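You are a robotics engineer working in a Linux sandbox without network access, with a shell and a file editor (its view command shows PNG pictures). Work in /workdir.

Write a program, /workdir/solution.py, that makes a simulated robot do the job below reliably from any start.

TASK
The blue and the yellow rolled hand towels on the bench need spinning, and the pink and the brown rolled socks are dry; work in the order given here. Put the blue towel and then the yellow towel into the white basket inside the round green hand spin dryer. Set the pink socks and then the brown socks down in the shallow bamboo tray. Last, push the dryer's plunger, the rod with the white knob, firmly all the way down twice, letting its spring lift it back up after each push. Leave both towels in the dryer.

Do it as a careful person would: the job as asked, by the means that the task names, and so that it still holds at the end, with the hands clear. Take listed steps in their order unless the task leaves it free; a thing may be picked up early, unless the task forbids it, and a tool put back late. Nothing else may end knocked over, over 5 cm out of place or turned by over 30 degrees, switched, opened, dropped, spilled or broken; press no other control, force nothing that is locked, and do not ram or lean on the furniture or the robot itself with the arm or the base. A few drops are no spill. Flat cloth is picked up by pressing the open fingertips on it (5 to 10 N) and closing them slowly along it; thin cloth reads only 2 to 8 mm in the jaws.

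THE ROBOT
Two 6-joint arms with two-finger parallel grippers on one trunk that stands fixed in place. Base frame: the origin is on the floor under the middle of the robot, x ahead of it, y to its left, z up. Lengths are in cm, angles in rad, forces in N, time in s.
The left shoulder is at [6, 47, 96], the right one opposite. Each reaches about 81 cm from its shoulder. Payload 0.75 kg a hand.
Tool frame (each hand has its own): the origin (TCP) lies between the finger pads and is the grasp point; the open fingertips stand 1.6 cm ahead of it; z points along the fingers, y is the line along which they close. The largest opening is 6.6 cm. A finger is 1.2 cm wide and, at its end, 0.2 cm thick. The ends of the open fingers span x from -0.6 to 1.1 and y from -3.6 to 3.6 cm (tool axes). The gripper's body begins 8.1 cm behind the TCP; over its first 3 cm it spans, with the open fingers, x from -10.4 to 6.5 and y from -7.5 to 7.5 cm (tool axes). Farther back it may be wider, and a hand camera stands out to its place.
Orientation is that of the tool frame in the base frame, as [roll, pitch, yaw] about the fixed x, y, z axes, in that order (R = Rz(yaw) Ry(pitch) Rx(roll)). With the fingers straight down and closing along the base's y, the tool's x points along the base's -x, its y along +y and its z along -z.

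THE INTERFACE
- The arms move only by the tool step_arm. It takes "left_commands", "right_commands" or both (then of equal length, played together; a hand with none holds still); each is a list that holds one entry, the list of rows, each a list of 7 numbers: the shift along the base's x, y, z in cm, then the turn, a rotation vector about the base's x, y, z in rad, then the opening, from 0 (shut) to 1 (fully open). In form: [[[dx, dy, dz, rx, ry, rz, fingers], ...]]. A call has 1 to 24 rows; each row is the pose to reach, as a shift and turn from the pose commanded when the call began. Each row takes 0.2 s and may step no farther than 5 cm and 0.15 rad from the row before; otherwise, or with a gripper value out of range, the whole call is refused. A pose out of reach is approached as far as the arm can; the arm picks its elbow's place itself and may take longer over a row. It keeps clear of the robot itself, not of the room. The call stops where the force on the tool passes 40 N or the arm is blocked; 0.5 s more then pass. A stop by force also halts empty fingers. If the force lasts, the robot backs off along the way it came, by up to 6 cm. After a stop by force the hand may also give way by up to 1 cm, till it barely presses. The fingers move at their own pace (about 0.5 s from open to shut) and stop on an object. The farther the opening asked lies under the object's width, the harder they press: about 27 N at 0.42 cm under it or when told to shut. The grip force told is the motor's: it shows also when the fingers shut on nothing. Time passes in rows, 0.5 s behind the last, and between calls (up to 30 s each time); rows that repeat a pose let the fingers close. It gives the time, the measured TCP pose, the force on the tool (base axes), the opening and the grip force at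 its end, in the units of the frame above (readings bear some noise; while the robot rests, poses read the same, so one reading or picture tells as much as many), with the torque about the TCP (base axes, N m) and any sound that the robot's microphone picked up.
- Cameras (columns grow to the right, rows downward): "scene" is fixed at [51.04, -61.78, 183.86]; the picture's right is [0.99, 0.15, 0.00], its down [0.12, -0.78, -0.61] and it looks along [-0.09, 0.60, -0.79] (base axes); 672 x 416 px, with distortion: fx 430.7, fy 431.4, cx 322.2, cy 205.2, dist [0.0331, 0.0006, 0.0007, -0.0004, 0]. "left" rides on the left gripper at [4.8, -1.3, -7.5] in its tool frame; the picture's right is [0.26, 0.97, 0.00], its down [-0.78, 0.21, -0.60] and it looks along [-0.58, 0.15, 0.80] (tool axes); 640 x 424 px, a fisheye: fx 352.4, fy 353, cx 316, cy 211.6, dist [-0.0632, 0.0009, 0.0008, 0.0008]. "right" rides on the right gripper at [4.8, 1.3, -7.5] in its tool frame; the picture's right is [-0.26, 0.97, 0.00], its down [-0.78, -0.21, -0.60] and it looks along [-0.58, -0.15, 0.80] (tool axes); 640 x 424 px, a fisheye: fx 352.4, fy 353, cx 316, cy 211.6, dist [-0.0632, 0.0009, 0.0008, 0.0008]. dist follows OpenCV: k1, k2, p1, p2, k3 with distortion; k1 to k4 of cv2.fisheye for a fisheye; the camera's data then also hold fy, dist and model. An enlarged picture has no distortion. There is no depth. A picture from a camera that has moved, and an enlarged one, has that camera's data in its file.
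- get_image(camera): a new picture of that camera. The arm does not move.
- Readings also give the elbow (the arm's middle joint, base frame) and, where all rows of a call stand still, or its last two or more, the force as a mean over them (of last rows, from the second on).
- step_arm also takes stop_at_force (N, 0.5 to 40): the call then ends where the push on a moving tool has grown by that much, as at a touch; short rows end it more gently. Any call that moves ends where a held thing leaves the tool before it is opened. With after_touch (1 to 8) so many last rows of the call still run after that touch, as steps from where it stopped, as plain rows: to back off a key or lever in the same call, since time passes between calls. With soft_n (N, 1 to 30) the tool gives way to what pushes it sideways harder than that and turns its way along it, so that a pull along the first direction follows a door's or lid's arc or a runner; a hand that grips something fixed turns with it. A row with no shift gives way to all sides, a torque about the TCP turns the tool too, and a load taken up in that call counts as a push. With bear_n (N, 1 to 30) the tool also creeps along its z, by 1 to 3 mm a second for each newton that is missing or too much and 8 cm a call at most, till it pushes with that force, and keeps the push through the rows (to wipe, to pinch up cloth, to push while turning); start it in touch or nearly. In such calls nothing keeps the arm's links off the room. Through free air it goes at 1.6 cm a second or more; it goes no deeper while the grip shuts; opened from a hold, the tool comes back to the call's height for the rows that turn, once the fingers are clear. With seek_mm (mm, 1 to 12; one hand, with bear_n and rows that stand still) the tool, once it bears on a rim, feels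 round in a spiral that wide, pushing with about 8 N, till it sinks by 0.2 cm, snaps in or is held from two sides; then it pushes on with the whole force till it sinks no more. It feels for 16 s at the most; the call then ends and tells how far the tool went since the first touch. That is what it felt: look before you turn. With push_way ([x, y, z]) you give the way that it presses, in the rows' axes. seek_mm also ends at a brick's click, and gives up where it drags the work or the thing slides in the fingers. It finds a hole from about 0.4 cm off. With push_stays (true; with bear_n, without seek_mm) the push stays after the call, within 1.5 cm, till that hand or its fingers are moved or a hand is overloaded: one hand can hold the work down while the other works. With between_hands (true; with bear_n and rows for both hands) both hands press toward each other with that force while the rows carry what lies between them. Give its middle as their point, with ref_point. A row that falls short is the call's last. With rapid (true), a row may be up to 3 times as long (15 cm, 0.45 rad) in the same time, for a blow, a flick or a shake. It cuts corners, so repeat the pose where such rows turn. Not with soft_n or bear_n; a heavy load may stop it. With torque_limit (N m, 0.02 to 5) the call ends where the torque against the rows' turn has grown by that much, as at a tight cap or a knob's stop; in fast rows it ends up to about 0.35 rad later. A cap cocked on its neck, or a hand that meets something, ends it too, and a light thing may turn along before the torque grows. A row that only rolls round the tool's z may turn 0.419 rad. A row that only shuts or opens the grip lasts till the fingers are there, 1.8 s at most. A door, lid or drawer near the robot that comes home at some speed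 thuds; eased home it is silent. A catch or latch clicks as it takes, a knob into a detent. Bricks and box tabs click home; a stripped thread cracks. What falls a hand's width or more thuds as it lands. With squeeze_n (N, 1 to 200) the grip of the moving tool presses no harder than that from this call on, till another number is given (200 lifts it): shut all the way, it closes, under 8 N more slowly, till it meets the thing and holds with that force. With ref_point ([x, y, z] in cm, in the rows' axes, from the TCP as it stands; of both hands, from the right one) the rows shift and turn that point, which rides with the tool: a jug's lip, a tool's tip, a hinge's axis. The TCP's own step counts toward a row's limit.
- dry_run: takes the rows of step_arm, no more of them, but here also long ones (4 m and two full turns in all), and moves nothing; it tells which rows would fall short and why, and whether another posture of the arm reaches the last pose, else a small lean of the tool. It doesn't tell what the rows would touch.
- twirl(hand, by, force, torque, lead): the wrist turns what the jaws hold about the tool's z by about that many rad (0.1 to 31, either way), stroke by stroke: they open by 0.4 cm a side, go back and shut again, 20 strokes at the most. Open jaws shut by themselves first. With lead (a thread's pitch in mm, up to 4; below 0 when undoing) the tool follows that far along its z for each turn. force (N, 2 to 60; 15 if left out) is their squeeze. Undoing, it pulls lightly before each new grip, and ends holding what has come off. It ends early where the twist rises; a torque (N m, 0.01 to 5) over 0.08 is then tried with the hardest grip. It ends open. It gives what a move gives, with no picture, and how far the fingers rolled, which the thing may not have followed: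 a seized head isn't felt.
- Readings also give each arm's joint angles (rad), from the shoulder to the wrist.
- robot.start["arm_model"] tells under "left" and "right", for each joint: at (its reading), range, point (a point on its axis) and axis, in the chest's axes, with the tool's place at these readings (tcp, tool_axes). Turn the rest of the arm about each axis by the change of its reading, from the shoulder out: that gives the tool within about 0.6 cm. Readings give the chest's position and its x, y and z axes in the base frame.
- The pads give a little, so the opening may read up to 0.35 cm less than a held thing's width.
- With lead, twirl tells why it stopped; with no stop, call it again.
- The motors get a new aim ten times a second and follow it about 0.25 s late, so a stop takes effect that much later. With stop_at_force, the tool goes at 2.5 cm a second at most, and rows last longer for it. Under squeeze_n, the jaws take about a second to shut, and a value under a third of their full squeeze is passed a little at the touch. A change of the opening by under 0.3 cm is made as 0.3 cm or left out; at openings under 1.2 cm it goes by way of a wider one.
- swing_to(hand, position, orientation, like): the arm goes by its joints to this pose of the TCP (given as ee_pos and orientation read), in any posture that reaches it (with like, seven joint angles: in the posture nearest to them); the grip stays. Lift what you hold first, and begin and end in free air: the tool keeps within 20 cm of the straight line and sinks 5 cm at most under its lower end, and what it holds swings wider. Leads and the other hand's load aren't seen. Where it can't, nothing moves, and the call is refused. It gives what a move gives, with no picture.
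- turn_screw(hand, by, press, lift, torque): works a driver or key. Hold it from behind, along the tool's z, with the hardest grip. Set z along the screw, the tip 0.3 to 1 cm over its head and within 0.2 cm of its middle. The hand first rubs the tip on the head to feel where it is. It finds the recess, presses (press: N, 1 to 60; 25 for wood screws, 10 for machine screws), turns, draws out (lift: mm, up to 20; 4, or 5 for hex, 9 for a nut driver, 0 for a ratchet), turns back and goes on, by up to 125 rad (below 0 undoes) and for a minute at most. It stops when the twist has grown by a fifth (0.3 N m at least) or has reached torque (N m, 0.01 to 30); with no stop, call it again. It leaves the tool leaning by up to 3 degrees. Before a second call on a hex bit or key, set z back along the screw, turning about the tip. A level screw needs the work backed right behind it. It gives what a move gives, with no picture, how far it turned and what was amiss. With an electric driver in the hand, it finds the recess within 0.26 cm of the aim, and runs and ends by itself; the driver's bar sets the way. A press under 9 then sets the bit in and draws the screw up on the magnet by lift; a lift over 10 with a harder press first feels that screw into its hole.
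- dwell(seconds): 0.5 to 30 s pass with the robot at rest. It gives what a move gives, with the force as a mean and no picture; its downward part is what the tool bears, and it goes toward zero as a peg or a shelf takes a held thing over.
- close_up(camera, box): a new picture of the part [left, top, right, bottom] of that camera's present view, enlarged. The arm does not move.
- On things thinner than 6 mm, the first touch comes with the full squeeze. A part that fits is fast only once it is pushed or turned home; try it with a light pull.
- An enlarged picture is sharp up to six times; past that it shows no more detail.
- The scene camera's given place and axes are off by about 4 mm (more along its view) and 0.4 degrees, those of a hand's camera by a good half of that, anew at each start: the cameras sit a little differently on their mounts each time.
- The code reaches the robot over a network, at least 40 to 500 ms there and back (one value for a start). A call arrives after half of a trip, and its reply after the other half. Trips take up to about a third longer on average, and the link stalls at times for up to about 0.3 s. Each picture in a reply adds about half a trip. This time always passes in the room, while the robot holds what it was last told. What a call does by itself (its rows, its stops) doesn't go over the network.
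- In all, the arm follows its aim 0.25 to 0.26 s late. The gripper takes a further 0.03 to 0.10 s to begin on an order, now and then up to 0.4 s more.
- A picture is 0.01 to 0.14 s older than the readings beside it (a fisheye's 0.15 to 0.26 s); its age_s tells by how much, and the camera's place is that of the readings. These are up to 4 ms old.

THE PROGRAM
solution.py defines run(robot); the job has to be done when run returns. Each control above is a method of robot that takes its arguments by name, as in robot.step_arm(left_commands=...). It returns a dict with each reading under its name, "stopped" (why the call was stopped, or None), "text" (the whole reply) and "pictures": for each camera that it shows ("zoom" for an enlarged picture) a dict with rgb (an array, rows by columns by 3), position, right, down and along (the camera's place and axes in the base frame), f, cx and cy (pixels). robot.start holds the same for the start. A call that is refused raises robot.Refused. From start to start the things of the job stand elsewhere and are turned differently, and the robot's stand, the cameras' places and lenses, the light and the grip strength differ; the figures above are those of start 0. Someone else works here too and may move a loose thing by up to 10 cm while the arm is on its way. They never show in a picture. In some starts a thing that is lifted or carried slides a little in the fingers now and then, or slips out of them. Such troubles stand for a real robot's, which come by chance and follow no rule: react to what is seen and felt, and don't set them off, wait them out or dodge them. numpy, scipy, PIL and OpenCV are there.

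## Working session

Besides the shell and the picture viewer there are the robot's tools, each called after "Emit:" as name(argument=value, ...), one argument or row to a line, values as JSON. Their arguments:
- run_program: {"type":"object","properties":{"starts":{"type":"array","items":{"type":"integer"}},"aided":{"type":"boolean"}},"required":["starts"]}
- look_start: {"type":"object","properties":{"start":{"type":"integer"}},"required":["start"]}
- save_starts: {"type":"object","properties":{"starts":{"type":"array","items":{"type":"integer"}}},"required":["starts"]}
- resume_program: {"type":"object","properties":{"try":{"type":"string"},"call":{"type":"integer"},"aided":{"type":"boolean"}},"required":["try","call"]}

Start 0 reads:
t: 0.0
left_ee_pos: [30.0, 46.96, 115.81]
left_orientation: [3.138, -0.005, -3.142]
left_wrist_force: [0.5, 1.3, -1.0]
left_wrist_torque: [-0.06, -0.01, 0.01]
left_width: 6.59
left_grasp_force: 0.0
left_joint angles: [0.003, -0.339, 0.0, 1.585, -0.003, 1.901, 0.002]
left_elbow: [1.7, 47.01, 126.29]
right_ee_pos: [30.07, -46.98, 115.8]
right_orientation: [3.14, -0.007, 3.138]
right_wrist_force: [-0.3, -0.4, -0.6]
right_wrist_torque: [0.01, 0.02, -0.04]
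right_width: 6.59
right_grasp_force: 0.1
right_joint angles: [0.0, -0.335, 0.0, 1.585, 0.002, 1.901, 0.002]
right_elbow: [1.7, -46.99, 126.3]
chest position: [0.01, 0.02, 95.99]
chest axes: [[1.0, 0.0, 0.0], [0.0, 1.0, 0.0], [0.0, 0.0, 1.0]]
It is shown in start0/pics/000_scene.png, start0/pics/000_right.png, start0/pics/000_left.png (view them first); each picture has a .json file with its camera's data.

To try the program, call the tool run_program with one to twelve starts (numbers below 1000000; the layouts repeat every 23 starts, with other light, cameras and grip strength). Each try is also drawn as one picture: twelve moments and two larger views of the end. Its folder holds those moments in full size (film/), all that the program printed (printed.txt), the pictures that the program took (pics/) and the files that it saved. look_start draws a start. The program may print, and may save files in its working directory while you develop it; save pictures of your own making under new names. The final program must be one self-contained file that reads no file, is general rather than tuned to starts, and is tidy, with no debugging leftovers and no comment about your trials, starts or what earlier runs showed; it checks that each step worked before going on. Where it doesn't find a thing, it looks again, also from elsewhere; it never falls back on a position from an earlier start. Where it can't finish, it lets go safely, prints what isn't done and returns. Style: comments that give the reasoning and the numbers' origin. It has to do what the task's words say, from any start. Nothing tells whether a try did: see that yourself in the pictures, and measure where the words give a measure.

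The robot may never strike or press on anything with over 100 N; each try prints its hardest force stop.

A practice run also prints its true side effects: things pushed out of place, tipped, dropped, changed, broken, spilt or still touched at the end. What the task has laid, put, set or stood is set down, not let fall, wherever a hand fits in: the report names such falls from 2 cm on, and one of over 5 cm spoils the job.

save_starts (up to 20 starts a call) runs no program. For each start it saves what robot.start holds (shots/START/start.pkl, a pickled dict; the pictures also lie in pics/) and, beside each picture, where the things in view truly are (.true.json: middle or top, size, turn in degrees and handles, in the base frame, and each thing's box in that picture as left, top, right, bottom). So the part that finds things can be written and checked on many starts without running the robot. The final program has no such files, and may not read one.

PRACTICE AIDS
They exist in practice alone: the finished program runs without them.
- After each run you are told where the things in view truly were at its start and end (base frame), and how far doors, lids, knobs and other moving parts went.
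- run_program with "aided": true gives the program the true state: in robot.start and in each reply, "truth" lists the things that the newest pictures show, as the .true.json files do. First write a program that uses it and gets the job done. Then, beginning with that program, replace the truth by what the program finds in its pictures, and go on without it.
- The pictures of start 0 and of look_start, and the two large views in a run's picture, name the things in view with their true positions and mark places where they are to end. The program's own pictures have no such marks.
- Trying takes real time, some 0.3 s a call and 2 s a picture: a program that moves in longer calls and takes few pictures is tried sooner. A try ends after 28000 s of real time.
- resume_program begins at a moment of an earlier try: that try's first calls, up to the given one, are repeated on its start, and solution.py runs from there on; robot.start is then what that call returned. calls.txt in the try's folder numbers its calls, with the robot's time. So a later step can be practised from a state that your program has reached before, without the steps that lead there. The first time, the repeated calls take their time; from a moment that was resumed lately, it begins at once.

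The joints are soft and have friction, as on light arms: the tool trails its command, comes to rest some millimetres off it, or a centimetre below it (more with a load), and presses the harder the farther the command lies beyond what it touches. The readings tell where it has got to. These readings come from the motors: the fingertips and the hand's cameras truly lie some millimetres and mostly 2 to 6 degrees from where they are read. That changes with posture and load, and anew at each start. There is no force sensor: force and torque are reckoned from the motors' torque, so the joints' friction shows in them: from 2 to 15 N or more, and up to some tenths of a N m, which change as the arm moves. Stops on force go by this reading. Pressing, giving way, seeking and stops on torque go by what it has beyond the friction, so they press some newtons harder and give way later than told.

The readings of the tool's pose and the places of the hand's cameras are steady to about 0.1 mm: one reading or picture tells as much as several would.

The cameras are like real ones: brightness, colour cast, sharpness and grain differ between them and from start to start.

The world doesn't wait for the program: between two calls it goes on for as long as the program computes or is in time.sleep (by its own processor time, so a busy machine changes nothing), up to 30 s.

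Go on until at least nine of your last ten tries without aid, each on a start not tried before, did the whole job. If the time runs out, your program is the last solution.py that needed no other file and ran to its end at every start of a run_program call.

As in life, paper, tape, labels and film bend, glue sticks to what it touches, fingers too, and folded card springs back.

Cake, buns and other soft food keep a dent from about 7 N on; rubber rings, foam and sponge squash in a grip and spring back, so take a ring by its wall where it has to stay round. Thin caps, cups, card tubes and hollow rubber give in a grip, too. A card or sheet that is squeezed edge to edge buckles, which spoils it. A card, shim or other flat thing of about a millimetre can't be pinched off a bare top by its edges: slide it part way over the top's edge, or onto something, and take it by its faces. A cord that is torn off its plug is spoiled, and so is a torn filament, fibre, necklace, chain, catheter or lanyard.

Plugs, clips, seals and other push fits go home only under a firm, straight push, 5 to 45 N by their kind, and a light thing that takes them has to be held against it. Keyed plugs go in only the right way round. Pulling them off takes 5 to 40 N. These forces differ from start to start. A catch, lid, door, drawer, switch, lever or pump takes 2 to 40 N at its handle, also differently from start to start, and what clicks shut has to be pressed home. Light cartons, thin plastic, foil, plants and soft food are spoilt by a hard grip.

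```bash
cd /workdir; ls -laR . | head -50; cat start0/pics/*.json; nproc; free -g; python3 -c "import cv2, scipy, numpy; print(cv2.__version__, scipy.__version__, numpy.__version__)"; pip list 2>/dev/null
```

```text
.:
total 16
drwxr-xr-x  4 agent agent 4096 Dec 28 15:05 .
drwxr-xr-x 22 root  root  4096 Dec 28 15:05 ..
drwxr-xr-x  2 agent agent 4096 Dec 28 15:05 pics
drwxr-xr-x  3 agent agent 4096 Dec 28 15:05 start0

./pics:
total 8
drwxr-xr-x 2 agent agent 4096 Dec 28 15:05 .
drwxr-xr-x 4 agent agent 4096 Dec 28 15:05 ..

./start0:
total 12
drwxr-xr-x 3 agent agent 4096 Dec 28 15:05 .
drwxr-xr-x 4 agent agent 4096 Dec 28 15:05 ..
drwxr-xr-x 2 agent agent 4096 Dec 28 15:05 pics

./start0/pics:
total 1012
drwxr-xr-x 2 agent agent   4096 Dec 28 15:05 .
drwxr-xr-x 3 agent agent   4096 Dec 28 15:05 ..
-rw-r--r-- 1 agent agent    271 Jan  1  1970 000_left.json
-rw-r--r-- 1 agent agent 319611 Jan  1  1970 000_left.png
-rw-r--r-- 1 agent agent    271 Jan  1  1970 000_right.json
-rw-r--r-- 1 agent agent 320286 Jan  1  1970 000_right.png
-rw-r--r-- 1 agent agent    273 Jan  1  1970 000_scene.json
-rw-r--r-- 1 agent agent 367460 Jan  1  1970 000_scene.png
{"position": [25.31, 45.67, 123.29], "right": [-0.2561, 0.9667, 0.0042], "down": [0.7792, 0.2038, 0.5927], "along": [0.5721, 0.155, -0.8054], "f": 352.4, "cx": 316.0, "cy": 211.6, "fy": 353.0, "dist": [-0.0632, 0.0009, 0.0008, 0.0008], "model": "fisheye", "age_s": 0.173}{"position": [25.37, -45.7, 123.38], "right": [0.258, 0.9662, 0.0006], "down": [0.7795, -0.2086, 0.5906], "along": [0.5707, -0.152, -0.8069], "f": 352.4, "cx": 316.0, "cy": 211.6, "fy": 353.0, "dist": [-0.0632, 0.0009, 0.0008, 0.0008], "model": "fisheye", "age_s": 0.235}{"position": [51.04, -61.78, 183.86], "right": [0.9892, 0.1466, 0.0], "down": [0.116, -0.7827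, -0.6115], "along": [-0.0897, 0.6049, -0.7912], "f": 430.7, "cx": 322.2, "cy": 205.2, "fy": 431.4, "dist": [0.0331, 0.0006, 0.0007, -0.0004, 0], "model": "radial", "age_s": 0.086}2
               total        used        free      shared  buff/cache   available
Mem:               3           0           3           0           0           3
Swap:              0           0           0
4.12.0 1.16.1 2.3.5
```

View /workdir/start0/pics/000_scene.png

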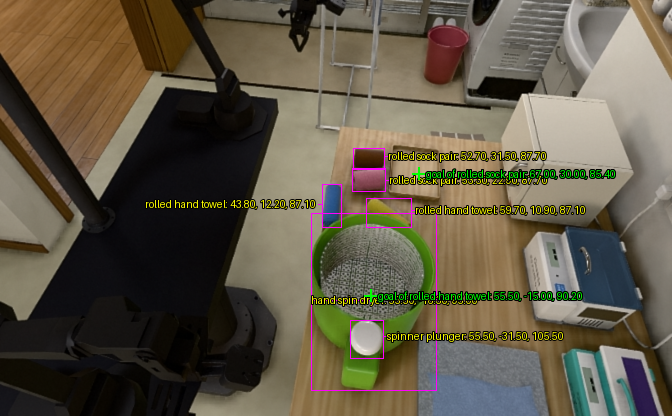

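View /workdir/start0/pics/000_right.png

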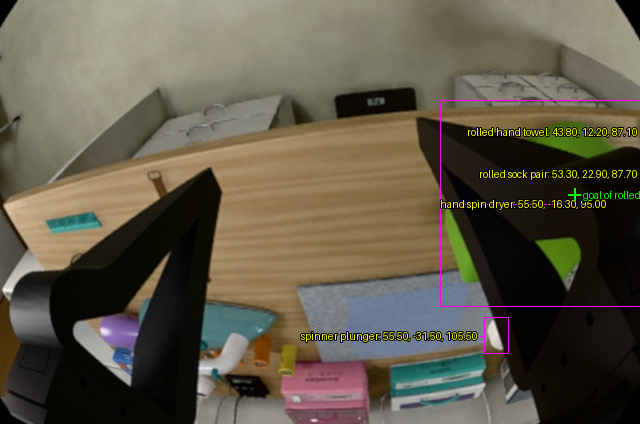

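View /workdir/start0/pics/000_left.png

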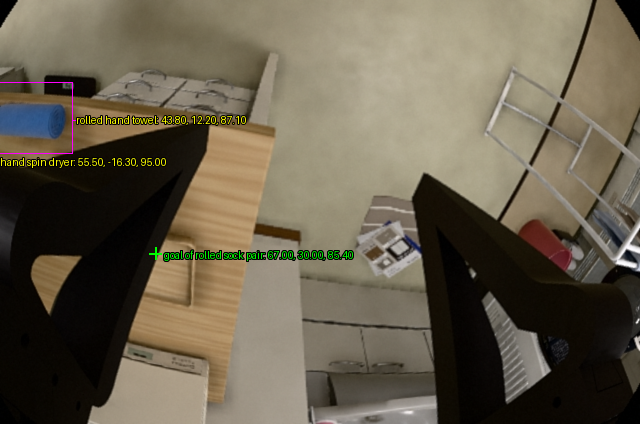

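Emit:
save_starts(
  starts=[0,1,2,3,4,5,6,7,8,9,10,11,12,13,14,15,16,17,18,19],
)

```text
shots/0: start.pkl, pics/000_scene.true.json, pics/000_right.true.json, pics/000_left.true.json
shots/1: start.pkl, pics/000_scene.true.json, pics/000_right.true.json, pics/000_left.true.json
shots/2: start.pkl, pics/000_scene.true.json, pics/000_right.true.json, pics/000_left.true.json
shots/3: start.pkl, pics/000_scene.true.json, pics/000_right.true.json, pics/000_left.true.json
shots/4: start.pkl, pics/000_scene.true.json, pics/000_right.true.json, pics/000_left.true.json
shots/5: start.pkl, pics/000_scene.true.json, pics/000_right.true.json, pics/000_left.true.json
shots/6: start.pkl, pics/000_scene.true.json, pics/000_right.true.json, pics/000_left.true.json
shots/7: start.pkl, pics/000_scene.true.json, pics/000_right.true.json, pics/000_left.true.json
shots/8: start.pkl, pics/000_scene.true.json, pics/000_right.true.json, pics/000_left.true.json
shots/9: start.pkl, pics/000_scene.true.json, pics/000_right.true.json, pics/000_left.true.json
shots/10: start.pkl, pics/000_scene.true.json, pics/000_right.true.json, pics/000_left.true.json
shots/11: start.pkl, pics/000_scene.true.json, pics/000_right.true.json, pics/000_left.true.json
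shots/12: start.pkl, pics/000_scene.true.json, pics/000_right.true.json, pics/000_left.true.json
shots/13: start.pkl, pics/000_scene.true.json, pics/000_right.true.json, pics/000_left.true.json
shots/14: start.pkl, pics/000_scene.true.json, pics/000_right.true.json, pics/000_left.true.json
shots/15: start.pkl, pics/000_scene.true.json, pics/000_right.true.json, pics/000_left.true.json
shots/16: start.pkl, pics/000_scene.true.json, pics/000_right.true.json, pics/000_left.true.json
shots/17: start.pkl, pics/000_scene.true.json, pics/000_right.true.json, pics/000_left.true.json
shots/18: start.pkl, pics/000_scene.true.json, pics/000_right.true.json, pics/000_left.true.json
shots/19: start.pkl, pics/000_scene.true.json, pics/000_right.true.json, pics/000_left.true.json
```

```bash
cd /workdir; ls -R shots | head -40; cat shots/0/pics/*.true.json
```

```text
shots:
0
1
10
11
12
13
14
15
16
17
18
19
2
3
4
5
6
7
8
9

shots/0:
pics
start.pkl

shots/0/pics:
000_left.json
000_left.png
000_left.true.json
000_right.json
000_right.png
000_right.true.json
000_scene.json
000_scene.png
000_scene.true.json

shots/1:
pics
start.pkl
{"time_s": 0.0, "things": [{"name": "rolled hand towel", "centre": [43.8, 12.2, 87.1], "size": [4.2, 12.5, 4.1], "yaw": 3.0, "tilt": 0, "foot_top_z": [85.0, 89.1], "box": [-11, 82, 72, 153]}, {"name": "hand spin dryer", "centre": [55.5, -16.3, 95.0], "size": [37.4, 26.0, 20.0], "yaw": -90.0, "tilt": 0, "foot_top_z": [85.0, 105.0], "box": [-53, 86, -3, 189]}, {"name": "rolled hand towel", "centre": [59.7, 10.9, 87.1], "size": [4.2, 12.5, 4.1], "yaw": -126.0, "tilt": 0, "foot_top_z": [85.0, 89.1]}, {"name": "rolled sock pair", "centre": [53.3, 22.9, 87.7], "size": [5.5, 8.5, 5.4], "yaw": -75.0, "tilt": 0, "foot_top_z": [85.0, 90.4]}, {"name": "bamboo tray", "top":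 [67.0, 30.0, 85.4], "size": [18.0, 13.0], "yaw": -90.0}, {"name": "rolled sock pair", "centre": [52.7, 31.5, 87.7], "size": [5.5, 8.5, 5.4], "yaw": -88.0, "tilt": 0, "foot_top_z": [85.0, 90.4]}, {"name": "spinner plunger", "centre": [55.5, -31.5, 105.5], "handles": [[55.5, -31.5, 107.5]], "moves": "slides", "axis": [0.0, 0.0, -1.0], "now": -0.0, "shut_open": [0.0, 7.0]}]}{"time_s": 0.0, "things": [{"name": "rolled hand towel", "centre": [43.8, 12.2, 87.1], "size": [4.2, 12.5, 4.1], "yaw": 3.0, "tilt": 0, "foot_top_z": [85.0, 89.1], "box": [643, 104, 683, 157]}, {"name": "hand spin dryer", "centre": [55.5, -16.3, 95.0], "size": [37.4, 26.0, 20.0], "yaw": -90.0, "tilt": 0, "foot_top_z": [85.0, 105.0], "box": [440, 100, 678, 306]}, {"name": "rolled hand towel", "centre": [59.7, 10.9, 87.1], "size": [4.2, 12.5, 4.1], "yaw": -126.0, "tilt": 0, "foot_top_z": [85.0, 89.1]}, {"name": "rolled sock pair", "centre": [53.3, 22.9, 87.7], "size": [5.5, 8.5, 5.4], "yaw": -75.0, "tilt": 0, "foot_top_z": [85.0, 90.4], "box": [667, 147, 685, 203]}, {"name": "bamboo tray", "top": [67.0, 30.0, 85.4], "size": [18.0, 13.0], "yaw": -90.0}, {"name": "rolled sock pair", "centre": [52.7, 31.5, 87.7], "size": [5.5, 8.5, 5.4], "yaw": -88.0, "tilt": 0, "foot_top_z": [85.0, 90.4]}, {"name": "spinner plunger", "centre": [55.5, -31.5, 105.5], "handles": [[55.5, -31.5, 107.5]], "moves": "slides", "axis": [0.0, 0.0, -1.0], "now": -0.0, "shut_open": [0.0, 7.0], "box": [484, 317, 508, 353]}]}{"time_s": 0.0, "things": [{"name": "rolled hand towel", "centre": [43.8, 12.2, 87.1], "size": [4.2, 12.5, 4.1], "yaw": 3.0, "tilt": 0, "foot_top_z": [85.0, 89.1], "box": [322, 184, 341, 227]}, {"name": "hand spin dryer", "centre": [55.5, -16.3, 95.0], "size": [37.4, 26.0, 20.0], "yaw": -90.0, "tilt": 0, "foot_top_z":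 [85.0, 105.0], "box": [311, 213, 436, 390]}, {"name": "rolled hand towel", "centre": [59.7, 10.9, 87.1], "size": [4.2, 12.5, 4.1], "yaw": -126.0, "tilt": 0, "foot_top_z": [85.0, 89.1], "box": [366, 198, 411, 227]}, {"name": "rolled sock pair", "centre": [53.3, 22.9, 87.7], "size": [5.5, 8.5, 5.4], "yaw": -75.0, "tilt": 0, "foot_top_z": [85.0, 90.4], "box": [352, 168, 385, 191]}, {"name": "bamboo tray", "top": [67.0, 30.0, 85.4], "size": [18.0, 13.0], "yaw": -90.0}, {"name": "rolled sock pair", "centre": [52.7, 31.5, 87.7], "size": [5.5, 8.5, 5.4], "yaw": -88.0, "tilt": 0, "foot_top_z": [85.0, 90.4], "box": [353, 148, 384, 169]}, {"name": "spinner plunger", "centre": [55.5, -31.5, 105.5], "handles": [[55.5, -31.5, 107.5]], "moves": "slides", "axis": [0.0, 0.0, -1.0], "now": -0.0, "shut_open": [0.0, 7.0], "box": [350, 320, 383, 358]}]}
```

Emit:
save_starts(
  starts=[20,21,22,23,24,25,26,27,28,29,30,31,32,33,34,35,36,37,38,39],
)

```text
shots/20: start.pkl, pics/000_scene.true.json, pics/000_right.true.json, pics/000_left.true.json
shots/21: start.pkl, pics/000_scene.true.json, pics/000_right.true.json, pics/000_left.true.json
shots/22: start.pkl, pics/000_scene.true.json, pics/000_right.true.json, pics/000_left.true.json
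shots/23: start.pkl, pics/000_scene.true.json, pics/000_right.true.json, pics/000_left.true.json
shots/24: start.pkl, pics/000_scene.true.json, pics/000_right.true.json, pics/000_left.true.json
shots/25: start.pkl, pics/000_scene.true.json, pics/000_right.true.json, pics/000_left.true.json
shots/26: start.pkl, pics/000_scene.true.json, pics/000_right.true.json, pics/000_left.true.json
shots/27: start.pkl, pics/000_scene.true.json, pics/000_right.true.json, pics/000_left.true.json
shots/28: start.pkl, pics/000_scene.true.json, pics/000_right.true.json, pics/000_left.true.json
shots/29: start.pkl, pics/000_scene.true.json, pics/000_right.true.json, pics/000_left.true.json
shots/30: start.pkl, pics/000_scene.true.json, pics/000_right.true.json, pics/000_left.true.json
shots/31: start.pkl, pics/000_scene.true.json, pics/000_right.true.json, pics/000_left.true.json
shots/32: start.pkl, pics/000_scene.true.json, pics/000_right.true.json, pics/000_left.true.json
shots/33: start.pkl, pics/000_scene.true.json, pics/000_right.true.json, pics/000_left.true.json
shots/34: start.pkl, pics/000_scene.true.json, pics/000_right.true.json, pics/000_left.true.json
shots/35: start.pkl, pics/000_scene.true.json, pics/000_right.true.json, pics/000_left.true.json
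shots/36: start.pkl, pics/000_scene.true.json, pics/000_right.true.json, pics/000_left.true.json
shots/37: start.pkl, pics/000_scene.true.json, pics/000_right.true.json, pics/000_left.true.json
shots/38: start.pkl, pics/000_scene.true.json, pics/000_right.true.json, pics/000_left.true.json
shots/39: start.pkl, pics/000_scene.true.json, pics/000_right.true.json, pics/000_left.true.json
```

```bash
cd /workdir; mkdir -p dev; cat > dev/show.py <<'E'
import pickle, json, numpy as np, cv2
s=pickle.load(open('shots/0/start.pkl','rb'))
for k,v in s.items():
    if k=='pictures':
        for c,p in v.items(): print(c,{a:(b if a!='rgb' else b.shape) for a,b in p.items()})
    else: print(k,repr(v))
for i in range(23):
    try: t=json.load(open(f'shots/{i}/pics/000_scene.true.json'))
    except: continue
    s=pickle.load(open(f'shots/{i}/start.pkl','rb'))
    print(i, s['pictures']['scene']['position'], s['pictures']['scene']['along'], s['left_ee_pos'], s['right_ee_pos'], s['chest position'])
    for x in t['things']: print('   ',x['name'],x.get('centre',x.get('top')),x.get('size'),x.get('yaw'),x.get('foot_top_z'),x.get('handles',''),x.get('shut_open',''))
E
python3 dev/show.py
```

```text
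stopped None
text 't: 0.0\nleft_ee_pos: [30.0, 46.96, 115.81]\nleft_orientation: [3.138, -0.005, -3.142]\nleft_wrist_force: [0.5, 1.3, -1.0]\nleft_wrist_torque: [-0.06, -0.01, 0.01]\nleft_width: 6.59\nleft_grasp_force: 0.0\nleft_joint angles: [0.003, -0.339, 0.0, 1.585, -0.003, 1.901, 0.002]\nleft_elbow: [1.7, 47.01, 126.29]\nright_ee_pos: [30.07, -46.98, 115.8]\nright_orientation: [3.14, -0.007, 3.138]\nright_wrist_force: [-0.3, -0.4, -0.6]\nright_wrist_torque: [0.01, 0.02, -0.04]\nright_width: 6.59\nright_grasp_force: 0.1\nright_joint angles: [0.0, -0.335, 0.0, 1.585, 0.002, 1.901, 0.002]\nright_elbow: [1.7, -46.99, 126.3]\nchest position: [0.01, 0.02, 95.99]\nchest axes: [[1.0, 0.0, 0.0], [0.0, 1.0, 0.0], [0.0, 0.0, 1.0]]'
t 0.0
left_ee_pos [30.0, 46.96, 115.81]
left_orientation [3.138, -0.005, -3.142]
left_wrist_force [0.5, 1.3, -1.0]
left_wrist_torque [-0.06, -0.01, 0.01]
left_width 6.59
left_grasp_force 0.0
left_joint angles [0.003, -0.339, 0.0, 1.585, -0.003, 1.901, 0.002]
left_elbow [1.7, 47.01, 126.29]
right_ee_pos [30.07, -46.98, 115.8]
right_orientation [3.14, -0.007, 3.138]
right_wrist_force [-0.3, -0.4, -0.6]
right_wrist_torque [0.01, 0.02, -0.04]
right_width 6.59
right_grasp_force 0.1
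right_joint angles [0.0, -0.335, 0.0, 1.585, 0.002, 1.901, 0.002]
right_elbow [1.7, -46.99, 126.3]
chest position [0.01, 0.02, 95.99]
chest axes [[1.0, 0.0, 0.0], [0.0, 1.0, 0.0], [0.0, 0.0, 1.0]]
scene {'position': array([ 51.04, -61.78, 183.86]), 'right': array([0.9892, 0.1466, 0.    ]), 'down': array([ 0.116 , -0.7827, -0.6115]), 'along': array([-0.0897,  0.6049, -0.7912]), 'f': 430.7, 'cx': 322.2, 'cy': 205.2, 'fy': 431.4, 'dist': array([ 0.0331,  0.0006,  0.0007, -0.0004,  0.    ]), 'model': 'radial', 'age_s': 0.086, 'rgb': (416, 672, 3)}
right {'position': array([ 25.37, -45.7 , 123.38]), 'right': array([2.580e-01, 9.662e-01, 6.000e-04]), 'down': array([ 0.7795, -0.2086,  0.5906]), 'along': array([ 0.5707, -0.152 , -0.8069]), 'f': 352.4, 'cx': 316.0, 'cy': 211.6, 'fy': 353.0, 'dist': array([-0.0632,  0.0009,  0.0008,  0.0008]), 'model': 'fisheye', 'age_s': 0.235, 'rgb': (424, 640, 3)}
left {'position': array([ 25.31,  45.67, 123.29]), 'right': array([-0.2561,  0.9667,  0.0042]), 'down': array([0.7792, 0.2038, 0.5927]), 'along': array([ 0.5721,  0.155 , -0.8054]), 'f': 352.4, 'cx': 316.0, 'cy': 211.6, 'fy': 353.0, 'dist': array([-0.0632,  0.0009,  0.0008,  0.0008]), 'model': 'fisheye', 'age_s': 0.173, 'rgb': (424, 640, 3)}
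arm_model {'left': {'at': [0.00367, -0.33772, 0.0, 1.58546, -0.00279, 1.90031, 0.0014], 'range': [[-3.05433, 3.05433], [-1.81514, 1.22173], [0.0, 0.0], [0.03491, 3.10669], [-3.05433, 3.05433], [-1.8326, 2.19911], [-3.05433, 3.05433]], 'point': [[6.0, 47.0, -4.81], [6.0, 47.0, 0.0], [6.0, 47.0, 0.0], [1.68, 47.02, 30.28], [20.64, 46.95, 36.63], [30.12, 46.91, 39.8], [30.06, 46.94, 29.33]], 'axis': [[0.0, 0.0, -1.0], [0.0036, 1.0, 0.0], [0.0, 0.0, 0.0], [0.0036, 1.0, 0.0], [-0.9482, 0.0034, -0.3175], [0.0027, 1.0, 0.0026], [0.0064, -0.0026, 1.0]], 'slides': [False, False, False, False, False, False, False], 'tcp': [30.0, 46.97, 19.83], 'tool_axes': [[-1.0, 0.0004, 0.0056], [0.0004, 1.0, 0.0026], [-0.0056, 0.0026, -1.0]]}, 'right': {'at': [-0.0007, -0.33545, 0.0, 1.58476, 0.00227, 1.89979, 0.00209], 'range': [[-3.05433, 3.05433], [-1.81514, 1.22173], [0.0, 0.0], [0.03491, 3.10669], [-3.05433, 3.05433], [-1.8326, 2.19911], [-3.05433, 3.05433]], 'point': [[6.0, -47.0, -4.8], [6.0, -47.0, 0.0], [6.0, -47.0, 0.0], [1.74, -47.0, 30.29], [20.72, -47.01, 36.61], [30.21, -47.02, 39.77], [30.13, -46.99, 29.3]], 'axis': [[0.0, 0.0, 1.0], [0.0007, 1.0, 0.0], [0.0, 0.0, 0.0], [0.0007, 1.0, 0.0], [0.9487, -0.0007, 0.3161], [0.0, 1.0, 0.0021], [-0.0075, 0.0021, -1.0]], 'slides': [False, False, False, False, False, False, False], 'tcp': [30.07, -46.97, 19.8], 'tool_axes': [[-1.0, 0.0028, 0.0067], [0.0028, 1.0, 0.0021], [-0.0067, 0.0021, -1.0]]}}
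0 [ 51.04 -61.78 183.86] [-0.0897  0.6049 -0.7912] [30.0, 46.96, 115.81] [30.07, -46.98, 115.8] [0.01, 0.02, 95.99]
    rolled hand towel [43.8, 12.2, 87.1] [4.2, 12.5, 4.1] 3.0 [85.0, 89.1]  
    hand spin dryer [55.5, -16.3, 95.0] [37.4, 26.0, 20.0] -90.0 [85.0, 105.0]  
    rolled hand towel [59.7, 10.9, 87.1] [4.2, 12.5, 4.1] -126.0 [85.0, 89.1]  
    rolled sock pair [53.3, 22.9, 87.7] [5.5, 8.5, 5.4] -75.0 [85.0, 90.4]  
    bamboo tray [67.0, 30.0, 85.4] [18.0, 13.0] -90.0 None  
    rolled sock pair [52.7, 31.5, 87.7] [5.5, 8.5, 5.4] -88.0 [85.0, 90.4]  
    spinner plunger [55.5, -31.5, 105.5] None None None [[55.5, -31.5, 107.5]] [0.0, 7.0]
1 [ 95.41  55.41 165.03] [-0.5952 -0.5096 -0.6213] [30.02, 46.95, 115.83] [30.04, -47.04, 115.87] [-0.01, -0.0, 95.99]
    rolled hand towel [40.6, 5.3, 87.1] [4.2, 12.5, 4.1] -159.0 [85.0, 89.1]  
    hand spin dryer [50.5, -21.3, 95.0] [37.4, 26.0, 20.0] -90.0 [85.0, 105.0]  
    rolled hand towel [59.5, 10.5, 87.1] [4.2, 12.5, 4.1] -88.0 [85.0, 89.1]  
    rolled sock pair [48.7, 21.0, 87.7] [5.5, 8.5, 5.4] -10.0 [85.0, 90.4]  
    bamboo tray [62.0, 25.0, 85.4] [18.0, 13.0] -90.0 None  
    rolled sock pair [43.2, 32.5, 87.7] [5.5, 8.5, 5.4] -155.0 [85.0, 90.4]  
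    spinner plunger [50.5, -36.5, 105.5] None None None [[50.5, -36.5, 107.5]] [0.0, 7.0]
    hand spinner basket [50.5, -20.0, 94.7] None None None  [0.0, 360.0]
2 [ 76.85 -46.34 184.22] [-0.4591  0.3451 -0.8186] [30.04, 46.98, 115.79] [30.03, -47.03, 115.87] [0.01, 0.01, 96.0]
    rolled hand towel [31.2, 7.9, 87.1] [4.2, 12.5, 4.1] 45.0 [85.0, 89.1]  
    hand spin dryer [40.5, -21.3, 95.0] [37.4, 26.0, 20.0] -90.0 [85.0, 105.0]  
    rolled hand towel [61.8, 2.8, 87.1] [4.2, 12.5, 4.1] -126.0 [85.0, 89.1]  
    rolled sock pair [33.3, 23.5, 87.7] [5.5, 8.5, 5.4] -80.0 [85.0, 90.4]  
    bamboo tray [52.0, 25.0, 85.4] [18.0, 13.0] -90.0 None  
    rolled sock pair [31.8, 36.6, 87.7] [5.5, 8.5, 5.4] -165.0 [85.0, 90.4]  
    spinner plunger [40.5, -36.5, 105.5] None None None [[40.5, -36.5, 107.5]] [0.0, 7.0]
    hand spinner basket [40.5, -20.0, 94.7] None None None  [0.0, 360.0]
    bamboo tray [52.0, 25.0, 85.9] [20.0, 15.0, 1.8] -90.0 [85.0, 86.8]  
3 [ 83.71  67.21 169.77] [-0.454  -0.587  -0.6703] [30.07, 47.04, 115.89] [30.08, -47.01, 115.83] [-0.01, 0.0, 96.0]
    rolled hand towel [41.7, 14.0, 87.1] [4.2, 12.5, 4.1] -132.0 [85.0, 89.1]  
    hand spin dryer [47.5, -21.4, 95.0] [37.4, 26.0, 20.0] -86.0 [85.0, 105.0]  
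    rolled hand towel [61.4, 9.6, 87.1] [4.2, 12.5, 4.1] 43.0 [85.0, 89.1]  
    rolled sock pair [48.6, 26.3, 87.7] [5.5, 8.5, 5.4] -92.0 [85.0, 90.4]  
    bamboo tray [62.0, 35.0, 85.4] [18.0, 13.0] -90.0 None  
    rolled sock pair [43.4, 39.4, 87.7] [5.5, 8.5, 5.4] 8.0 [85.0, 90.4]  
    spinner plunger [48.6, -36.6, 105.5] None None None [[48.6, -36.6, 107.5]] [0.0, 7.0]
    hand spinner basket [47.4, -20.1, 94.7] None None None  [0.0, 360.0]
    wristwatch [50.0, -70.0, 85.5] [23.5, 4.0, 1.0] 0.0 [84.9, 86.1]  
4 [ 27.46 -56.56 186.61] [ 0.0754  0.5629 -0.8231] [30.08, 46.98, 115.79] [30.08, -46.95, 115.81] [0.0, 0.02, 96.01]
    rolled hand towel [36.9, 6.8, 87.1] [4.2, 12.5, 4.1] 110.0 [85.0, 89.1]  
    hand spin dryer [40.5, -21.3, 95.0] [37.4, 26.0, 20.0] -90.0 [85.0, 105.0]  
    rolled hand towel [59.3, 6.6, 87.1] [4.2, 12.5, 4.1] 63.0 [85.0, 89.1]  
    rolled sock pair [32.2, 17.3, 87.7] [5.5, 8.5, 5.4] -39.0 [85.0, 90.4]  
    bamboo tray [52.0, 25.0, 85.4] [18.0, 13.0] -90.0 None  
    rolled sock pair [34.2, 37.7, 87.7] [5.5, 8.5, 5.4] 124.0 [85.0, 90.4]  
    spinner plunger [40.5, -36.5, 105.5] None None None [[40.5, -36.5, 107.5]] [0.0, 7.0]
    hand spinner basket [40.5, -20.0, 94.7] None None None  [0.0, 360.0]
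    bamboo tray [52.0, 25.0, 85.9] [20.0, 15.0, 1.8] -90.0 [85.0, 86.8]  
5 [ 77.75  62.87 175.4 ] [-0.4538 -0.6248 -0.6354] [30.02, 47.02, 115.86] [30.04, -46.98, 115.83] [-0.0, -0.0, 95.98]
    rolled hand towel [38.0, -10.0, 87.1] [4.2, 12.5, 4.1] 77.0 [85.0, 89.1]  
    hand spin dryer [45.5, -36.3, 95.0] [37.4, 26.0, 20.0] -90.0 [85.0, 105.0]  
    rolled hand towel [65.1, -17.4, 87.1] [4.2, 12.5, 4.1] 26.0 [85.0, 89.1]  
    rolled sock pair [42.8, 6.3, 87.7] [5.5, 8.5, 5.4] 161.0 [85.0, 90.4]  
    bamboo tray [57.0, 10.0, 85.4] [18.0, 13.0] -90.0 None  
    rolled sock pair [35.1, 20.7, 87.7] [5.5, 8.5, 5.4] 90.0 [85.0, 90.4]  
    spinner plunger [45.5, -51.5, 105.5] None None None [[45.5, -51.5, 107.5]] [0.0, 7.0]
    hand spinner basket [45.5, -35.0, 94.7] None None None  [0.0, 360.0]
6 [ 61.53 -67.19 169.05] [-0.3605  0.5727 -0.7363] [30.08, 46.96, 115.81] [30.03, -46.99, 115.85] [-0.02, 0.02, 96.02]
    rolled hand towel [31.1, 7.1, 87.1] [4.2, 12.5, 4.1] 13.0 [85.0, 89.1]  
    hand spin dryer [40.5, -21.3, 95.0] [37.4, 26.0, 20.0] -90.0 [85.0, 105.0]  
    rolled hand towel [51.8, 8.2, 87.1] [4.2, 12.5, 4.1] 58.0 [85.0, 89.1]  
    rolled sock pair [33.4, 22.1, 87.7] [5.5, 8.5, 5.4] 129.0 [85.0, 90.4]  
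    bamboo tray [52.0, 25.0, 85.4] [18.0, 13.0] -90.0 None  
    rolled sock pair [33.1, 34.5, 87.7] [5.5, 8.5, 5.4] -102.0 [85.0, 90.4]  
    spinner plunger [40.5, -36.5, 105.5] None None None [[40.5, -36.5, 107.5]] [0.0, 7.0]
    hand spinner basket [40.5, -20.0, 94.7] None None None  [0.0, 360.0]
    bamboo tray [52.0, 25.0, 85.9] [20.0, 15.0, 1.8] -90.0 [85.0, 86.8]  
7 [ 85.1   68.48 158.61] [-0.535  -0.651  -0.5385] [30.04, 46.96, 115.85] [30.07, -47.02, 115.8] [0.0, 0.0, 96.01]
    rolled hand towel [42.2, -0.1, 87.1] [4.2, 12.5, 4.1] 135.0 [85.0, 89.1]  
    hand spin dryer [45.5, -26.3, 95.0] [37.4, 26.0, 20.0] -90.0 [85.0, 105.0]  
    rolled hand towel [57.1, 4.4, 87.1] [4.2, 12.5, 4.1] 82.0 [85.0, 89.1]  
    rolled sock pair [38.0, 19.8, 87.7] [5.5, 8.5, 5.4] -89.0 [85.0, 90.4]  
    bamboo tray [57.0, 20.0, 85.4] [18.0, 13.0] -90.0 None  
    rolled sock pair [37.5, 30.6, 87.7] [5.5, 8.5, 5.4] -41.0 [85.0, 90.4]  
    spinner plunger [45.5, -41.5, 105.5] None None None [[45.5, -41.5, 107.5]] [0.0, 7.0]
    hand spinner basket [45.5, -25.0, 94.7] None None None  [0.0, 360.0]
8 [ 83.36  40.96 177.68] [-0.4818 -0.4794 -0.7335] [30.04, 47.02, 115.78] [30.04, -47.04, 115.83] [0.01, -0.0, 96.0]
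    rolled hand towel [33.9, 4.2, 87.1] [4.2, 12.5, 4.1] -77.0 [85.0, 89.1]  
    hand spin dryer [40.5, -21.3, 95.0] [37.4, 26.0, 20.0] -90.0 [85.0, 105.0]  
    rolled hand towel [52.0, 6.0, 87.1] [4.2, 12.5, 4.1] -159.0 [85.0, 89.1]  
    rolled sock pair [33.9, 14.4, 87.7] [5.5, 8.5, 5.4] -94.0 [85.0, 90.4]  
    bamboo tray [52.0, 25.0, 85.4] [18.0, 13.0] -90.0 None  
    rolled sock pair [38.6, 24.6, 87.7] [5.5, 8.5, 5.4] -20.0 [85.0, 90.4]  
    spinner plunger [40.5, -36.5, 105.5] None None None [[40.5, -36.5, 107.5]] [0.0, 7.0]
    hand spinner basket [40.5, -20.0, 94.7] None None None  [0.0, 360.0]
    bamboo tray [52.0, 25.0, 85.9] [20.0, 15.0, 1.8] -90.0 [85.0, 86.8]  
9 [ 90.29  54.59 168.78] [-0.6017 -0.5268 -0.6004] [30.04, 47.05, 115.82] [30.05, -46.97, 115.82] [0.0, 0.0, 95.99]
    rolled hand towel [34.5, -5.1, 87.1] [4.2, 12.5, 4.1] 91.0 [85.0, 89.1]  
    hand spin dryer [40.5, -31.3, 95.0] [37.4, 26.0, 20.0] -90.0 [85.0, 105.0]  
    rolled hand towel [54.1, -4.1, 87.1] [4.2, 12.5, 4.1] 120.0 [85.0, 89.1]  
    rolled sock pair [37.2, 6.0, 87.7] [5.5, 8.5, 5.4] 91.0 [85.0, 90.4]  
    bamboo tray [52.0, 15.0, 85.4] [18.0, 13.0] -90.0 None  
    rolled sock pair [38.1, 17.9, 87.7] [5.5, 8.5, 5.4] -62.0 [85.0, 90.4]  
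    spinner plunger [40.5, -46.5, 105.5] None None None [[40.5, -46.5, 107.5]] [0.0, 7.0]
    hand spinner basket [40.5, -30.0, 94.7] None None None  [0.0, 360.0]
10 [ 95.53 -65.32 166.12] [-0.5278  0.524  -0.6685] [30.04, 47.02, 115.82] [30.06, -47.01, 115.83] [0.0, -0.0, 96.0]
    rolled hand towel [49.5, 2.5, 87.1] [4.2, 12.5, 4.1] 25.0 [85.0, 89.1]  
    hand spin dryer [52.7, -29.2, 95.0] [37.4, 26.0, 20.0] 87.0 [85.0, 105.0]  
    rolled hand towel [61.6, 1.5, 87.1] [4.2, 12.5, 4.1] -145.0 [85.0, 89.1]  
    rolled sock pair [53.3, 18.4, 87.7] [5.5, 8.5, 5.4] 178.0 [85.0, 90.4]  
    bamboo tray [67.0, 20.0, 85.4] [18.0, 13.0] -90.0 None  
    rolled sock pair [51.4, 34.8, 87.7] [5.5, 8.5, 5.4] -97.0 [85.0, 90.4]  
    spinner plunger [53.3, -14.0, 105.5] None None None [[53.3, -14.0, 107.5]] [0.0, 7.0]
    hand spinner basket [52.6, -30.5, 94.7] None None None  [0.0, 360.0]
11 [ 78.52  52.37 190.5 ] [-0.3788 -0.4392 -0.8146] [30.03, 47.04, 115.76] [30.04, -47.03, 115.84] [0.01, 0.0, 96.0]
    rolled hand towel [42.2, 16.7, 87.1] [4.2, 12.5, 4.1] 83.0 [85.0, 89.1]  
    hand spin dryer [45.5, -6.3, 95.0] [37.4, 26.0, 20.0] -90.0 [85.0, 105.0]  
    rolled hand towel [69.7, 21.2, 87.1] [4.2, 12.5, 4.1] -16.0 [85.0, 89.1]  
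    rolled sock pair [39.0, 31.6, 87.7] [5.5, 8.5, 5.4] 140.0 [85.0, 90.4]  
    bamboo tray [57.0, 40.0, 85.4] [18.0, 13.0] -90.0 None  
    rolled sock pair [36.9, 43.2, 87.7] [5.5, 8.5, 5.4] 116.0 [85.0, 90.4]  
    spinner plunger [45.5, -21.5, 105.5] None None None [[45.5, -21.5, 107.5]] [0.0, 7.0]
    wristwatch [45.0, -65.0, 85.5] [23.5, 4.0, 1.0] 0.0 [84.9, 86.1]  
    bamboo tray [57.0, 40.0, 85.9] [20.0, 15.0, 1.8] -90.0 [85.0, 86.8]  
12 [ 69.88  70.22 167.32] [-0.3971 -0.671  -0.6262] [30.01, 47.06, 115.77] [30.06, -47.05, 115.77] [0.01, -0.01, 96.0]
    rolled hand towel [38.6, 6.9, 87.1] [4.2, 12.5, 4.1] -144.0 [85.0, 89.1]  
    hand spin dryer [40.5, -21.3, 95.0] [37.4, 26.0, 20.0] -90.0 [85.0, 105.0]  
    rolled hand towel [58.5, 6.7, 87.1] [4.2, 12.5, 4.1] -46.0 [85.0, 89.1]  
    rolled sock pair [37.8, 19.1, 87.7] [5.5, 8.5, 5.4] 92.0 [85.0, 90.4]  
    bamboo tray [52.0, 25.0, 85.4] [18.0, 13.0] -90.0 None  
    rolled sock pair [36.1, 29.1, 87.7] [5.5, 8.5, 5.4] 68.0 [85.0, 90.4]  
    spinner plunger [40.5, -36.5, 105.5] None None None [[40.5, -36.5, 107.5]] [0.0, 7.0]
    hand spinner basket [40.5, -20.0, 94.7] None None None  [0.0, 360.0]
    bamboo tray [52.0, 25.0, 85.9] [20.0, 15.0, 1.8] -90.0 [85.0, 86.8]  
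13 [ 40.43 -60.09 189.02] [-0.0858  0.5967 -0.7979] [30.01, 46.95, 115.83] [30.07, -46.97, 115.77] [0.0, 0.0, 96.0]
    rolled hand towel [44.5, 16.2, 87.1] [4.2, 12.5, 4.1] 59.0 [85.0, 89.1]  
    hand spin dryer [40.5, -11.3, 95.0] [37.4, 26.0, 20.0] -90.0 [85.0, 105.0]  
    rolled hand towel [63.1, 15.9, 87.1] [4.2, 12.5, 4.1] -145.0 [85.0, 89.1]  
    rolled sock pair [30.4, 32.3, 87.7] [5.5, 8.5, 5.4] 3.0 [85.0, 90.4]  
    bamboo tray [52.0, 35.0, 85.4] [18.0, 13.0] -90.0 None  
    rolled sock pair [32.6, 45.6, 87.7] [5.5, 8.5, 5.4] -157.0 [85.0, 90.4]  
    spinner plunger [40.5, -26.5, 105.5] None None None [[40.5, -26.5, 107.5]] [0.0, 7.0]
    wristwatch [40.0, -70.0, 85.5] [23.5, 4.0, 1.0] 0.0 [84.9, 86.1]  
    bamboo tray [52.0, 35.0, 85.9] [20.0, 15.0, 1.8] -90.0 [85.0, 86.8]  
    hand spinner basket [40.5, -10.0, 94.7] None None None  [0.0, 360.0]
14 [ 86.77  87.54 198.48] [-0.3867 -0.6682 -0.6356] [30.03, 47.03, 115.81] [30.02, -47.01, 115.79] [0.02, -0.01, 96.01]
    rolled hand towel [37.7, -11.0, 87.1] [4.2, 12.5, 4.1] -55.0 [85.0, 89.1]  
    hand spin dryer [45.5, -36.3, 95.0] [37.4, 26.0, 20.0] -90.0 [85.0, 105.0]  
    rolled hand towel [54.5, -7.7, 87.1] [4.2, 12.5, 4.1] 93.0 [85.0, 89.1]  
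    rolled sock pair [37.5, 4.7, 87.7] [5.5, 8.5, 5.4] -62.0 [85.0, 90.4]  
    bamboo tray [57.0, 10.0, 85.4] [18.0, 13.0] -90.0 None  
    rolled sock pair [42.7, 17.3, 87.7] [5.5, 8.5, 5.4] 162.0 [85.0, 90.4]  
    spinner plunger [45.5, -51.5, 105.5] None None None [[45.5, -51.5, 107.5]] [0.0, 7.0]
    hand spinner basket [45.5, -35.0, 94.7] None None None  [0.0, 360.0]
15 [ 71.33 -57.66 188.17] [-0.3895  0.335  -0.8579] [30.03, 47.07, 115.8] [30.05, -47.03, 115.84] [0.01, -0.0, 95.99]
    rolled hand towel [43.2, -9.5, 87.1] [4.2, 12.5, 4.1] -116.0 [85.0, 89.1]  
    hand spin dryer [40.5, -36.3, 95.0] [37.4, 26.0, 20.0] -90.0 [85.0, 105.0]  
    rolled hand towel [58.0, -7.1, 87.1] [4.2, 12.5, 4.1] -103.0 [85.0, 89.1]  
    rolled sock pair [37.0, 11.2, 87.7] [5.5, 8.5, 5.4] -156.0 [85.0, 90.4]  
    bamboo tray [52.0, 10.0, 85.4] [18.0, 13.0] -90.0 None  
    rolled sock pair [43.0, 25.8, 87.7] [5.5, 8.5, 5.4] -88.0 [85.0, 90.4]  
    spinner plunger [40.5, -51.5, 105.5] None None None [[40.5, -51.5, 107.5]] [0.0, 7.0]
    hand spinner basket [40.5, -35.0, 94.7] None None None  [0.0, 360.0]
16 [ 89.11  63.27 167.92] [-0.4941 -0.5614 -0.6639] [30.04, 47.03, 115.8] [30.05, -47.01, 115.82] [-0.0, 0.0, 95.99]
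    rolled hand towel [44.2, 11.7, 87.1] [4.2, 12.5, 4.1] -3.0 [85.0, 89.1]  
    hand spin dryer [55.5, -16.3, 95.0] [37.4, 26.0, 20.0] -90.0 [85.0, 105.0]  
    rolled hand towel [62.5, 11.0, 87.1] [4.2, 12.5, 4.1] -88.0 [85.0, 89.1]  
    rolled sock pair [51.5, 28.7, 87.7] [5.5, 8.5, 5.4] 66.0 [85.0, 90.4]  
    bamboo tray [67.0, 30.0, 85.4] [18.0, 13.0] -90.0 None  
    rolled sock pair [47.0, 39.5, 87.7] [5.5, 8.5, 5.4] -172.0 [85.0, 90.4]  
    spinner plunger [55.5, -31.5, 105.5] None None None [[55.5, -31.5, 107.5]] [0.0, 7.0]
17 [ 77.49 -72.99 174.32] [-0.3398  0.6221 -0.7053] [30.02, 46.99, 115.83] [30.08, -47.02, 115.83] [0.01, 0.01, 96.0]
    rolled hand towel [55.4, 16.7, 87.1] [4.2, 12.5, 4.1] -81.0 [85.0, 89.1]  
    hand spin dryer [52.8, -14.7, 95.0] [37.4, 26.0, 20.0] -86.0 [85.0, 105.0]  
    rolled hand towel [71.7, 24.8, 87.1] [4.2, 12.5, 4.1] 107.0 [85.0, 89.1]  
    rolled sock pair [57.4, 25.3, 87.7] [5.5, 8.5, 5.4] -86.0 [85.0, 90.4]  
    bamboo tray [67.0, 40.0, 85.4] [18.0, 13.0] -90.0 None  
    rolled sock pair [48.0, 42.1, 87.7] [5.5, 8.5, 5.4] 136.0 [85.0, 90.4]  
    spinner plunger [54.0, -29.8, 105.5] None None None [[54.0, -29.8, 107.5]] [0.0, 7.0]
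    wristwatch [55.0, -65.0, 85.5] [23.5, 4.0, 1.0] 0.0 [84.9, 86.1]  
18 [ 93.5  64.9 208.1] [-0.4128 -0.4921 -0.7665] [30.05, 47.06, 115.75] [30.07, -47.01, 115.8] [-0.01, 0.01, 95.98]
    rolled hand towel [38.7, 11.5, 87.1] [4.2, 12.5, 4.1] -173.0 [85.0, 89.1]  
    hand spin dryer [45.5, -16.3, 95.0] [37.4, 26.0, 20.0] -90.0 [85.0, 105.0]  
    rolled hand towel [49.6, 11.1, 87.1] [4.2, 12.5, 4.1] -78.0 [85.0, 89.1]  
    rolled sock pair [44.5, 26.4, 87.7] [5.5, 8.5, 5.4] 7.0 [85.0, 90.4]  
    bamboo tray [57.0, 30.0, 85.4] [18.0, 13.0] -90.0 None  
    rolled sock pair [35.6, 38.0, 87.7] [5.5, 8.5, 5.4] -17.0 [85.0, 90.4]  
    spinner plunger [45.5, -31.5, 105.5] None None None [[45.5, -31.5, 107.5]] [0.0, 7.0]
    hand spinner basket [45.5, -15.0, 94.7] None None None  [0.0, 360.0]
    bamboo tray [57.0, 30.0, 85.9] [20.0, 15.0, 1.8] -90.0 [85.0, 86.8]  
    wristwatch [45.0, -75.0, 85.5] [23.5, 4.0, 1.0] 0.0 [84.9, 86.1]  
19 [ 90.18 -32.1  188.88] [-0.5077  0.2424 -0.8267] [30.03, 47.03, 115.83] [30.04, -46.97, 115.87] [0.01, -0.02, 96.0]
    rolled hand towel [44.1, 8.2, 87.1] [4.2, 12.5, 4.1] -71.0 [85.0, 89.1]  
    hand spin dryer [45.5, -16.3, 95.0] [37.4, 26.0, 20.0] -90.0 [85.0, 105.0]  
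    rolled hand towel [60.8, 11.8, 87.1] [4.2, 12.5, 4.1] -108.0 [85.0, 89.1]  
    rolled sock pair [42.4, 21.0, 87.7] [5.5, 8.5, 5.4] 140.0 [85.0, 90.4]  
    bamboo tray [57.0, 30.0, 85.4] [18.0, 13.0] -90.0 None  
    rolled sock pair [36.9, 41.3, 87.7] [5.5, 8.5, 5.4] 109.0 [85.0, 90.4]  
    spinner plunger [45.5, -31.5, 105.5] None None None [[45.5, -31.5, 107.5]] [0.0, 7.0]
    hand spinner basket [45.5, -15.0, 94.7] None None None  [0.0, 360.0]
    bamboo tray [57.0, 30.0, 85.9] [20.0, 15.0, 1.8] -90.0 [85.0, 86.8]  
    wristwatch [45.0, -75.0, 85.5] [23.5, 4.0, 1.0] 0.0 [84.9, 86.1]  
20 [ 68.68  67.49 174.61] [-0.359  -0.6854 -0.6335] [30.02, 47.04, 115.83] [30.05, -46.96, 115.83] [-0.01, -0.01, 96.01]
    rolled hand towel [40.0, -13.0, 87.1] [4.2, 12.5, 4.1] -90.0 [85.0, 89.1]  
    hand spin dryer [43.4, -41.0, 95.0] [37.4, 26.0, 20.0] 91.0 [85.0, 105.0]  
    rolled hand towel [68.7, -14.6, 87.1] [4.2, 12.5, 4.1] -2.0 [85.0, 89.1]  
    rolled sock pair [37.7, -1.6, 87.7] [5.5, 8.5, 5.4] 70.0 [85.0, 90.4]  
    bamboo tray [57.0, 10.0, 85.4] [18.0, 13.0] -90.0 None  
    rolled sock pair [44.8, 22.5, 87.7] [5.5, 8.5, 5.4] -173.0 [85.0, 90.4]  
    spinner plunger [43.2, -25.8, 105.5] None None None [[43.2, -25.8, 107.5]] [0.0, 7.0]
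    hand spinner basket [43.4, -42.3, 94.7] None None None  [0.0, 360.0]
21 [ 81.1  -46.29 186.87] [-0.4765  0.4559 -0.7517] [23.98, 34.34, 123.84] [30.05, -47.02, 115.85] [0.01, -0.0, 96.02]
    rolled hand towel [26.6, 24.7, 87.1] [4.2, 12.5, 4.1] -99.0 [85.0, 89.1]  
    hand spin dryer [32.2, -6.6, 95.0] [37.4, 26.0, 20.0] 86.0 [85.0, 105.0]  
    rolled hand towel [59.6, 17.0, 87.1] [4.2, 12.5, 4.1] 107.0 [85.0, 89.1]  
    rolled sock pair [26.5, 32.6, 87.7] [5.5, 8.5, 5.4] 96.0 [85.0, 90.4]  
    bamboo tray [47.0, 40.0, 85.4] [18.0, 13.0] -90.0 None  
    rolled sock pair [33.1, 42.9, 87.7] [5.5, 8.5, 5.4] -72.0 [85.0, 90.4]  
    spinner plunger [33.1, 8.6, 105.5] None None None [[33.1, 8.6, 107.5]] [0.0, 7.0]
    wristwatch [35.0, -65.0, 85.5] [23.5, 4.0, 1.0] 0.0 [84.9, 86.1]  
    iron heat dial [56.0, -69.5, 92.9] None None None [[56.0, -69.5, 93.0]] [0.0, 270.0]
    hand spinner basket [32.1, -7.9, 94.7] None None None  [0.0, 360.0]
    iron [56.0, -68.0, 92.6] [28.0, 11.5, 15.1] -90.0 [85.0, 100.1] [[56.0, -69.0, 97.9]] 
    bamboo tray [47.0, 40.0, 85.9] [20.0, 15.0, 1.8] -90.0 [85.0, 86.8]  
22 [ 92.71  64.64 162.7 ] [-0.5585 -0.5852 -0.5879] [30.08, 47.0, 115.84] [30.06, -47.02, 115.84] [0.01, 0.0, 96.0]
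    rolled hand towel [49.2, 5.1, 87.1] [4.2, 12.5, 4.1] 5.0 [85.0, 89.1]  
    hand spin dryer [50.5, -21.3, 95.0] [37.4, 26.0, 20.0] -90.0 [85.0, 105.0]  
    rolled hand towel [66.9, 10.1, 87.1] [4.2, 12.5, 4.1] 90.0 [85.0, 89.1]  
    rolled sock pair [43.5, 19.8, 87.7] [5.5, 8.5, 5.4] -52.0 [85.0, 90.4]  
    bamboo tray [62.0, 25.0, 85.4] [18.0, 13.0] -90.0 None  
    rolled sock pair [47.2, 31.3, 87.7] [5.5, 8.5, 5.4] -27.0 [85.0, 90.4]  
    spinner plunger [50.5, -36.5, 105.5] None None None [[50.5, -36.5, 107.5]] [0.0, 7.0]
    hand spinner basket [50.5, -20.0, 94.7] None None None  [0.0, 360.0]
```

```bash
cd /workdir; cat > dev/mont.py <<'E'
import pickle, json, numpy as np, cv2,sys
def mont(ims,cols):
    while len(ims)%cols: ims.append(np.zeros_like(ims[0]))
    return np.vstack([np.hstack(ims[i:i+cols]) for i in range(0,len(ims),cols)])
if __name__=='__main__':
  for k in range(4):
    ims=[]
    for i in range(k*6,k*6+6):
        s=pickle.load(open(f'shots/{i}/start.pkl','rb'))
        im=s['pictures']['scene']['rgb'][...,::-1].copy()
        cv2.putText(im,str(i),(5,25),0,1,(0,255,255),2)
        print(i,im.shape,s['pictures']['scene']['f'])
        ims.append(cv2.resize(im,(672,416)))
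    cv2.imwrite(f'dev/m{k}.png',mont(ims,2))
E
python3 dev/mont.py
```

```text
0 (416, 672, 3) 430.7
1 (416, 672, 3) 393.2
2 (416, 672, 3) 474.6
3 (416, 672, 3) 344.6
4 (416, 672, 3) 427.7
5 (416, 672, 3) 436.0
6 (416, 672, 3) 467.1
7 (416, 672, 3) 409.5
8 (416, 672, 3) 370.5
9 (416, 672, 3) 448.3
10 (416, 672, 3) 451.6
11 (416, 672, 3) 361.8
12 (416, 672, 3) 381.5
13 (416, 672, 3) 488.9
14 (416, 672, 3) 567.0
15 (416, 672, 3) 436.6
16 (416, 672, 3) 363.2
17 (416, 672, 3) 567.0
18 (416, 672, 3) 485.2
19 (416, 672, 3) 565.1
20 (416, 672, 3) 435.2
21 (416, 672, 3) 567.0
22 (416, 672, 3) 400.4
23 (416, 672, 3) 360.4
```

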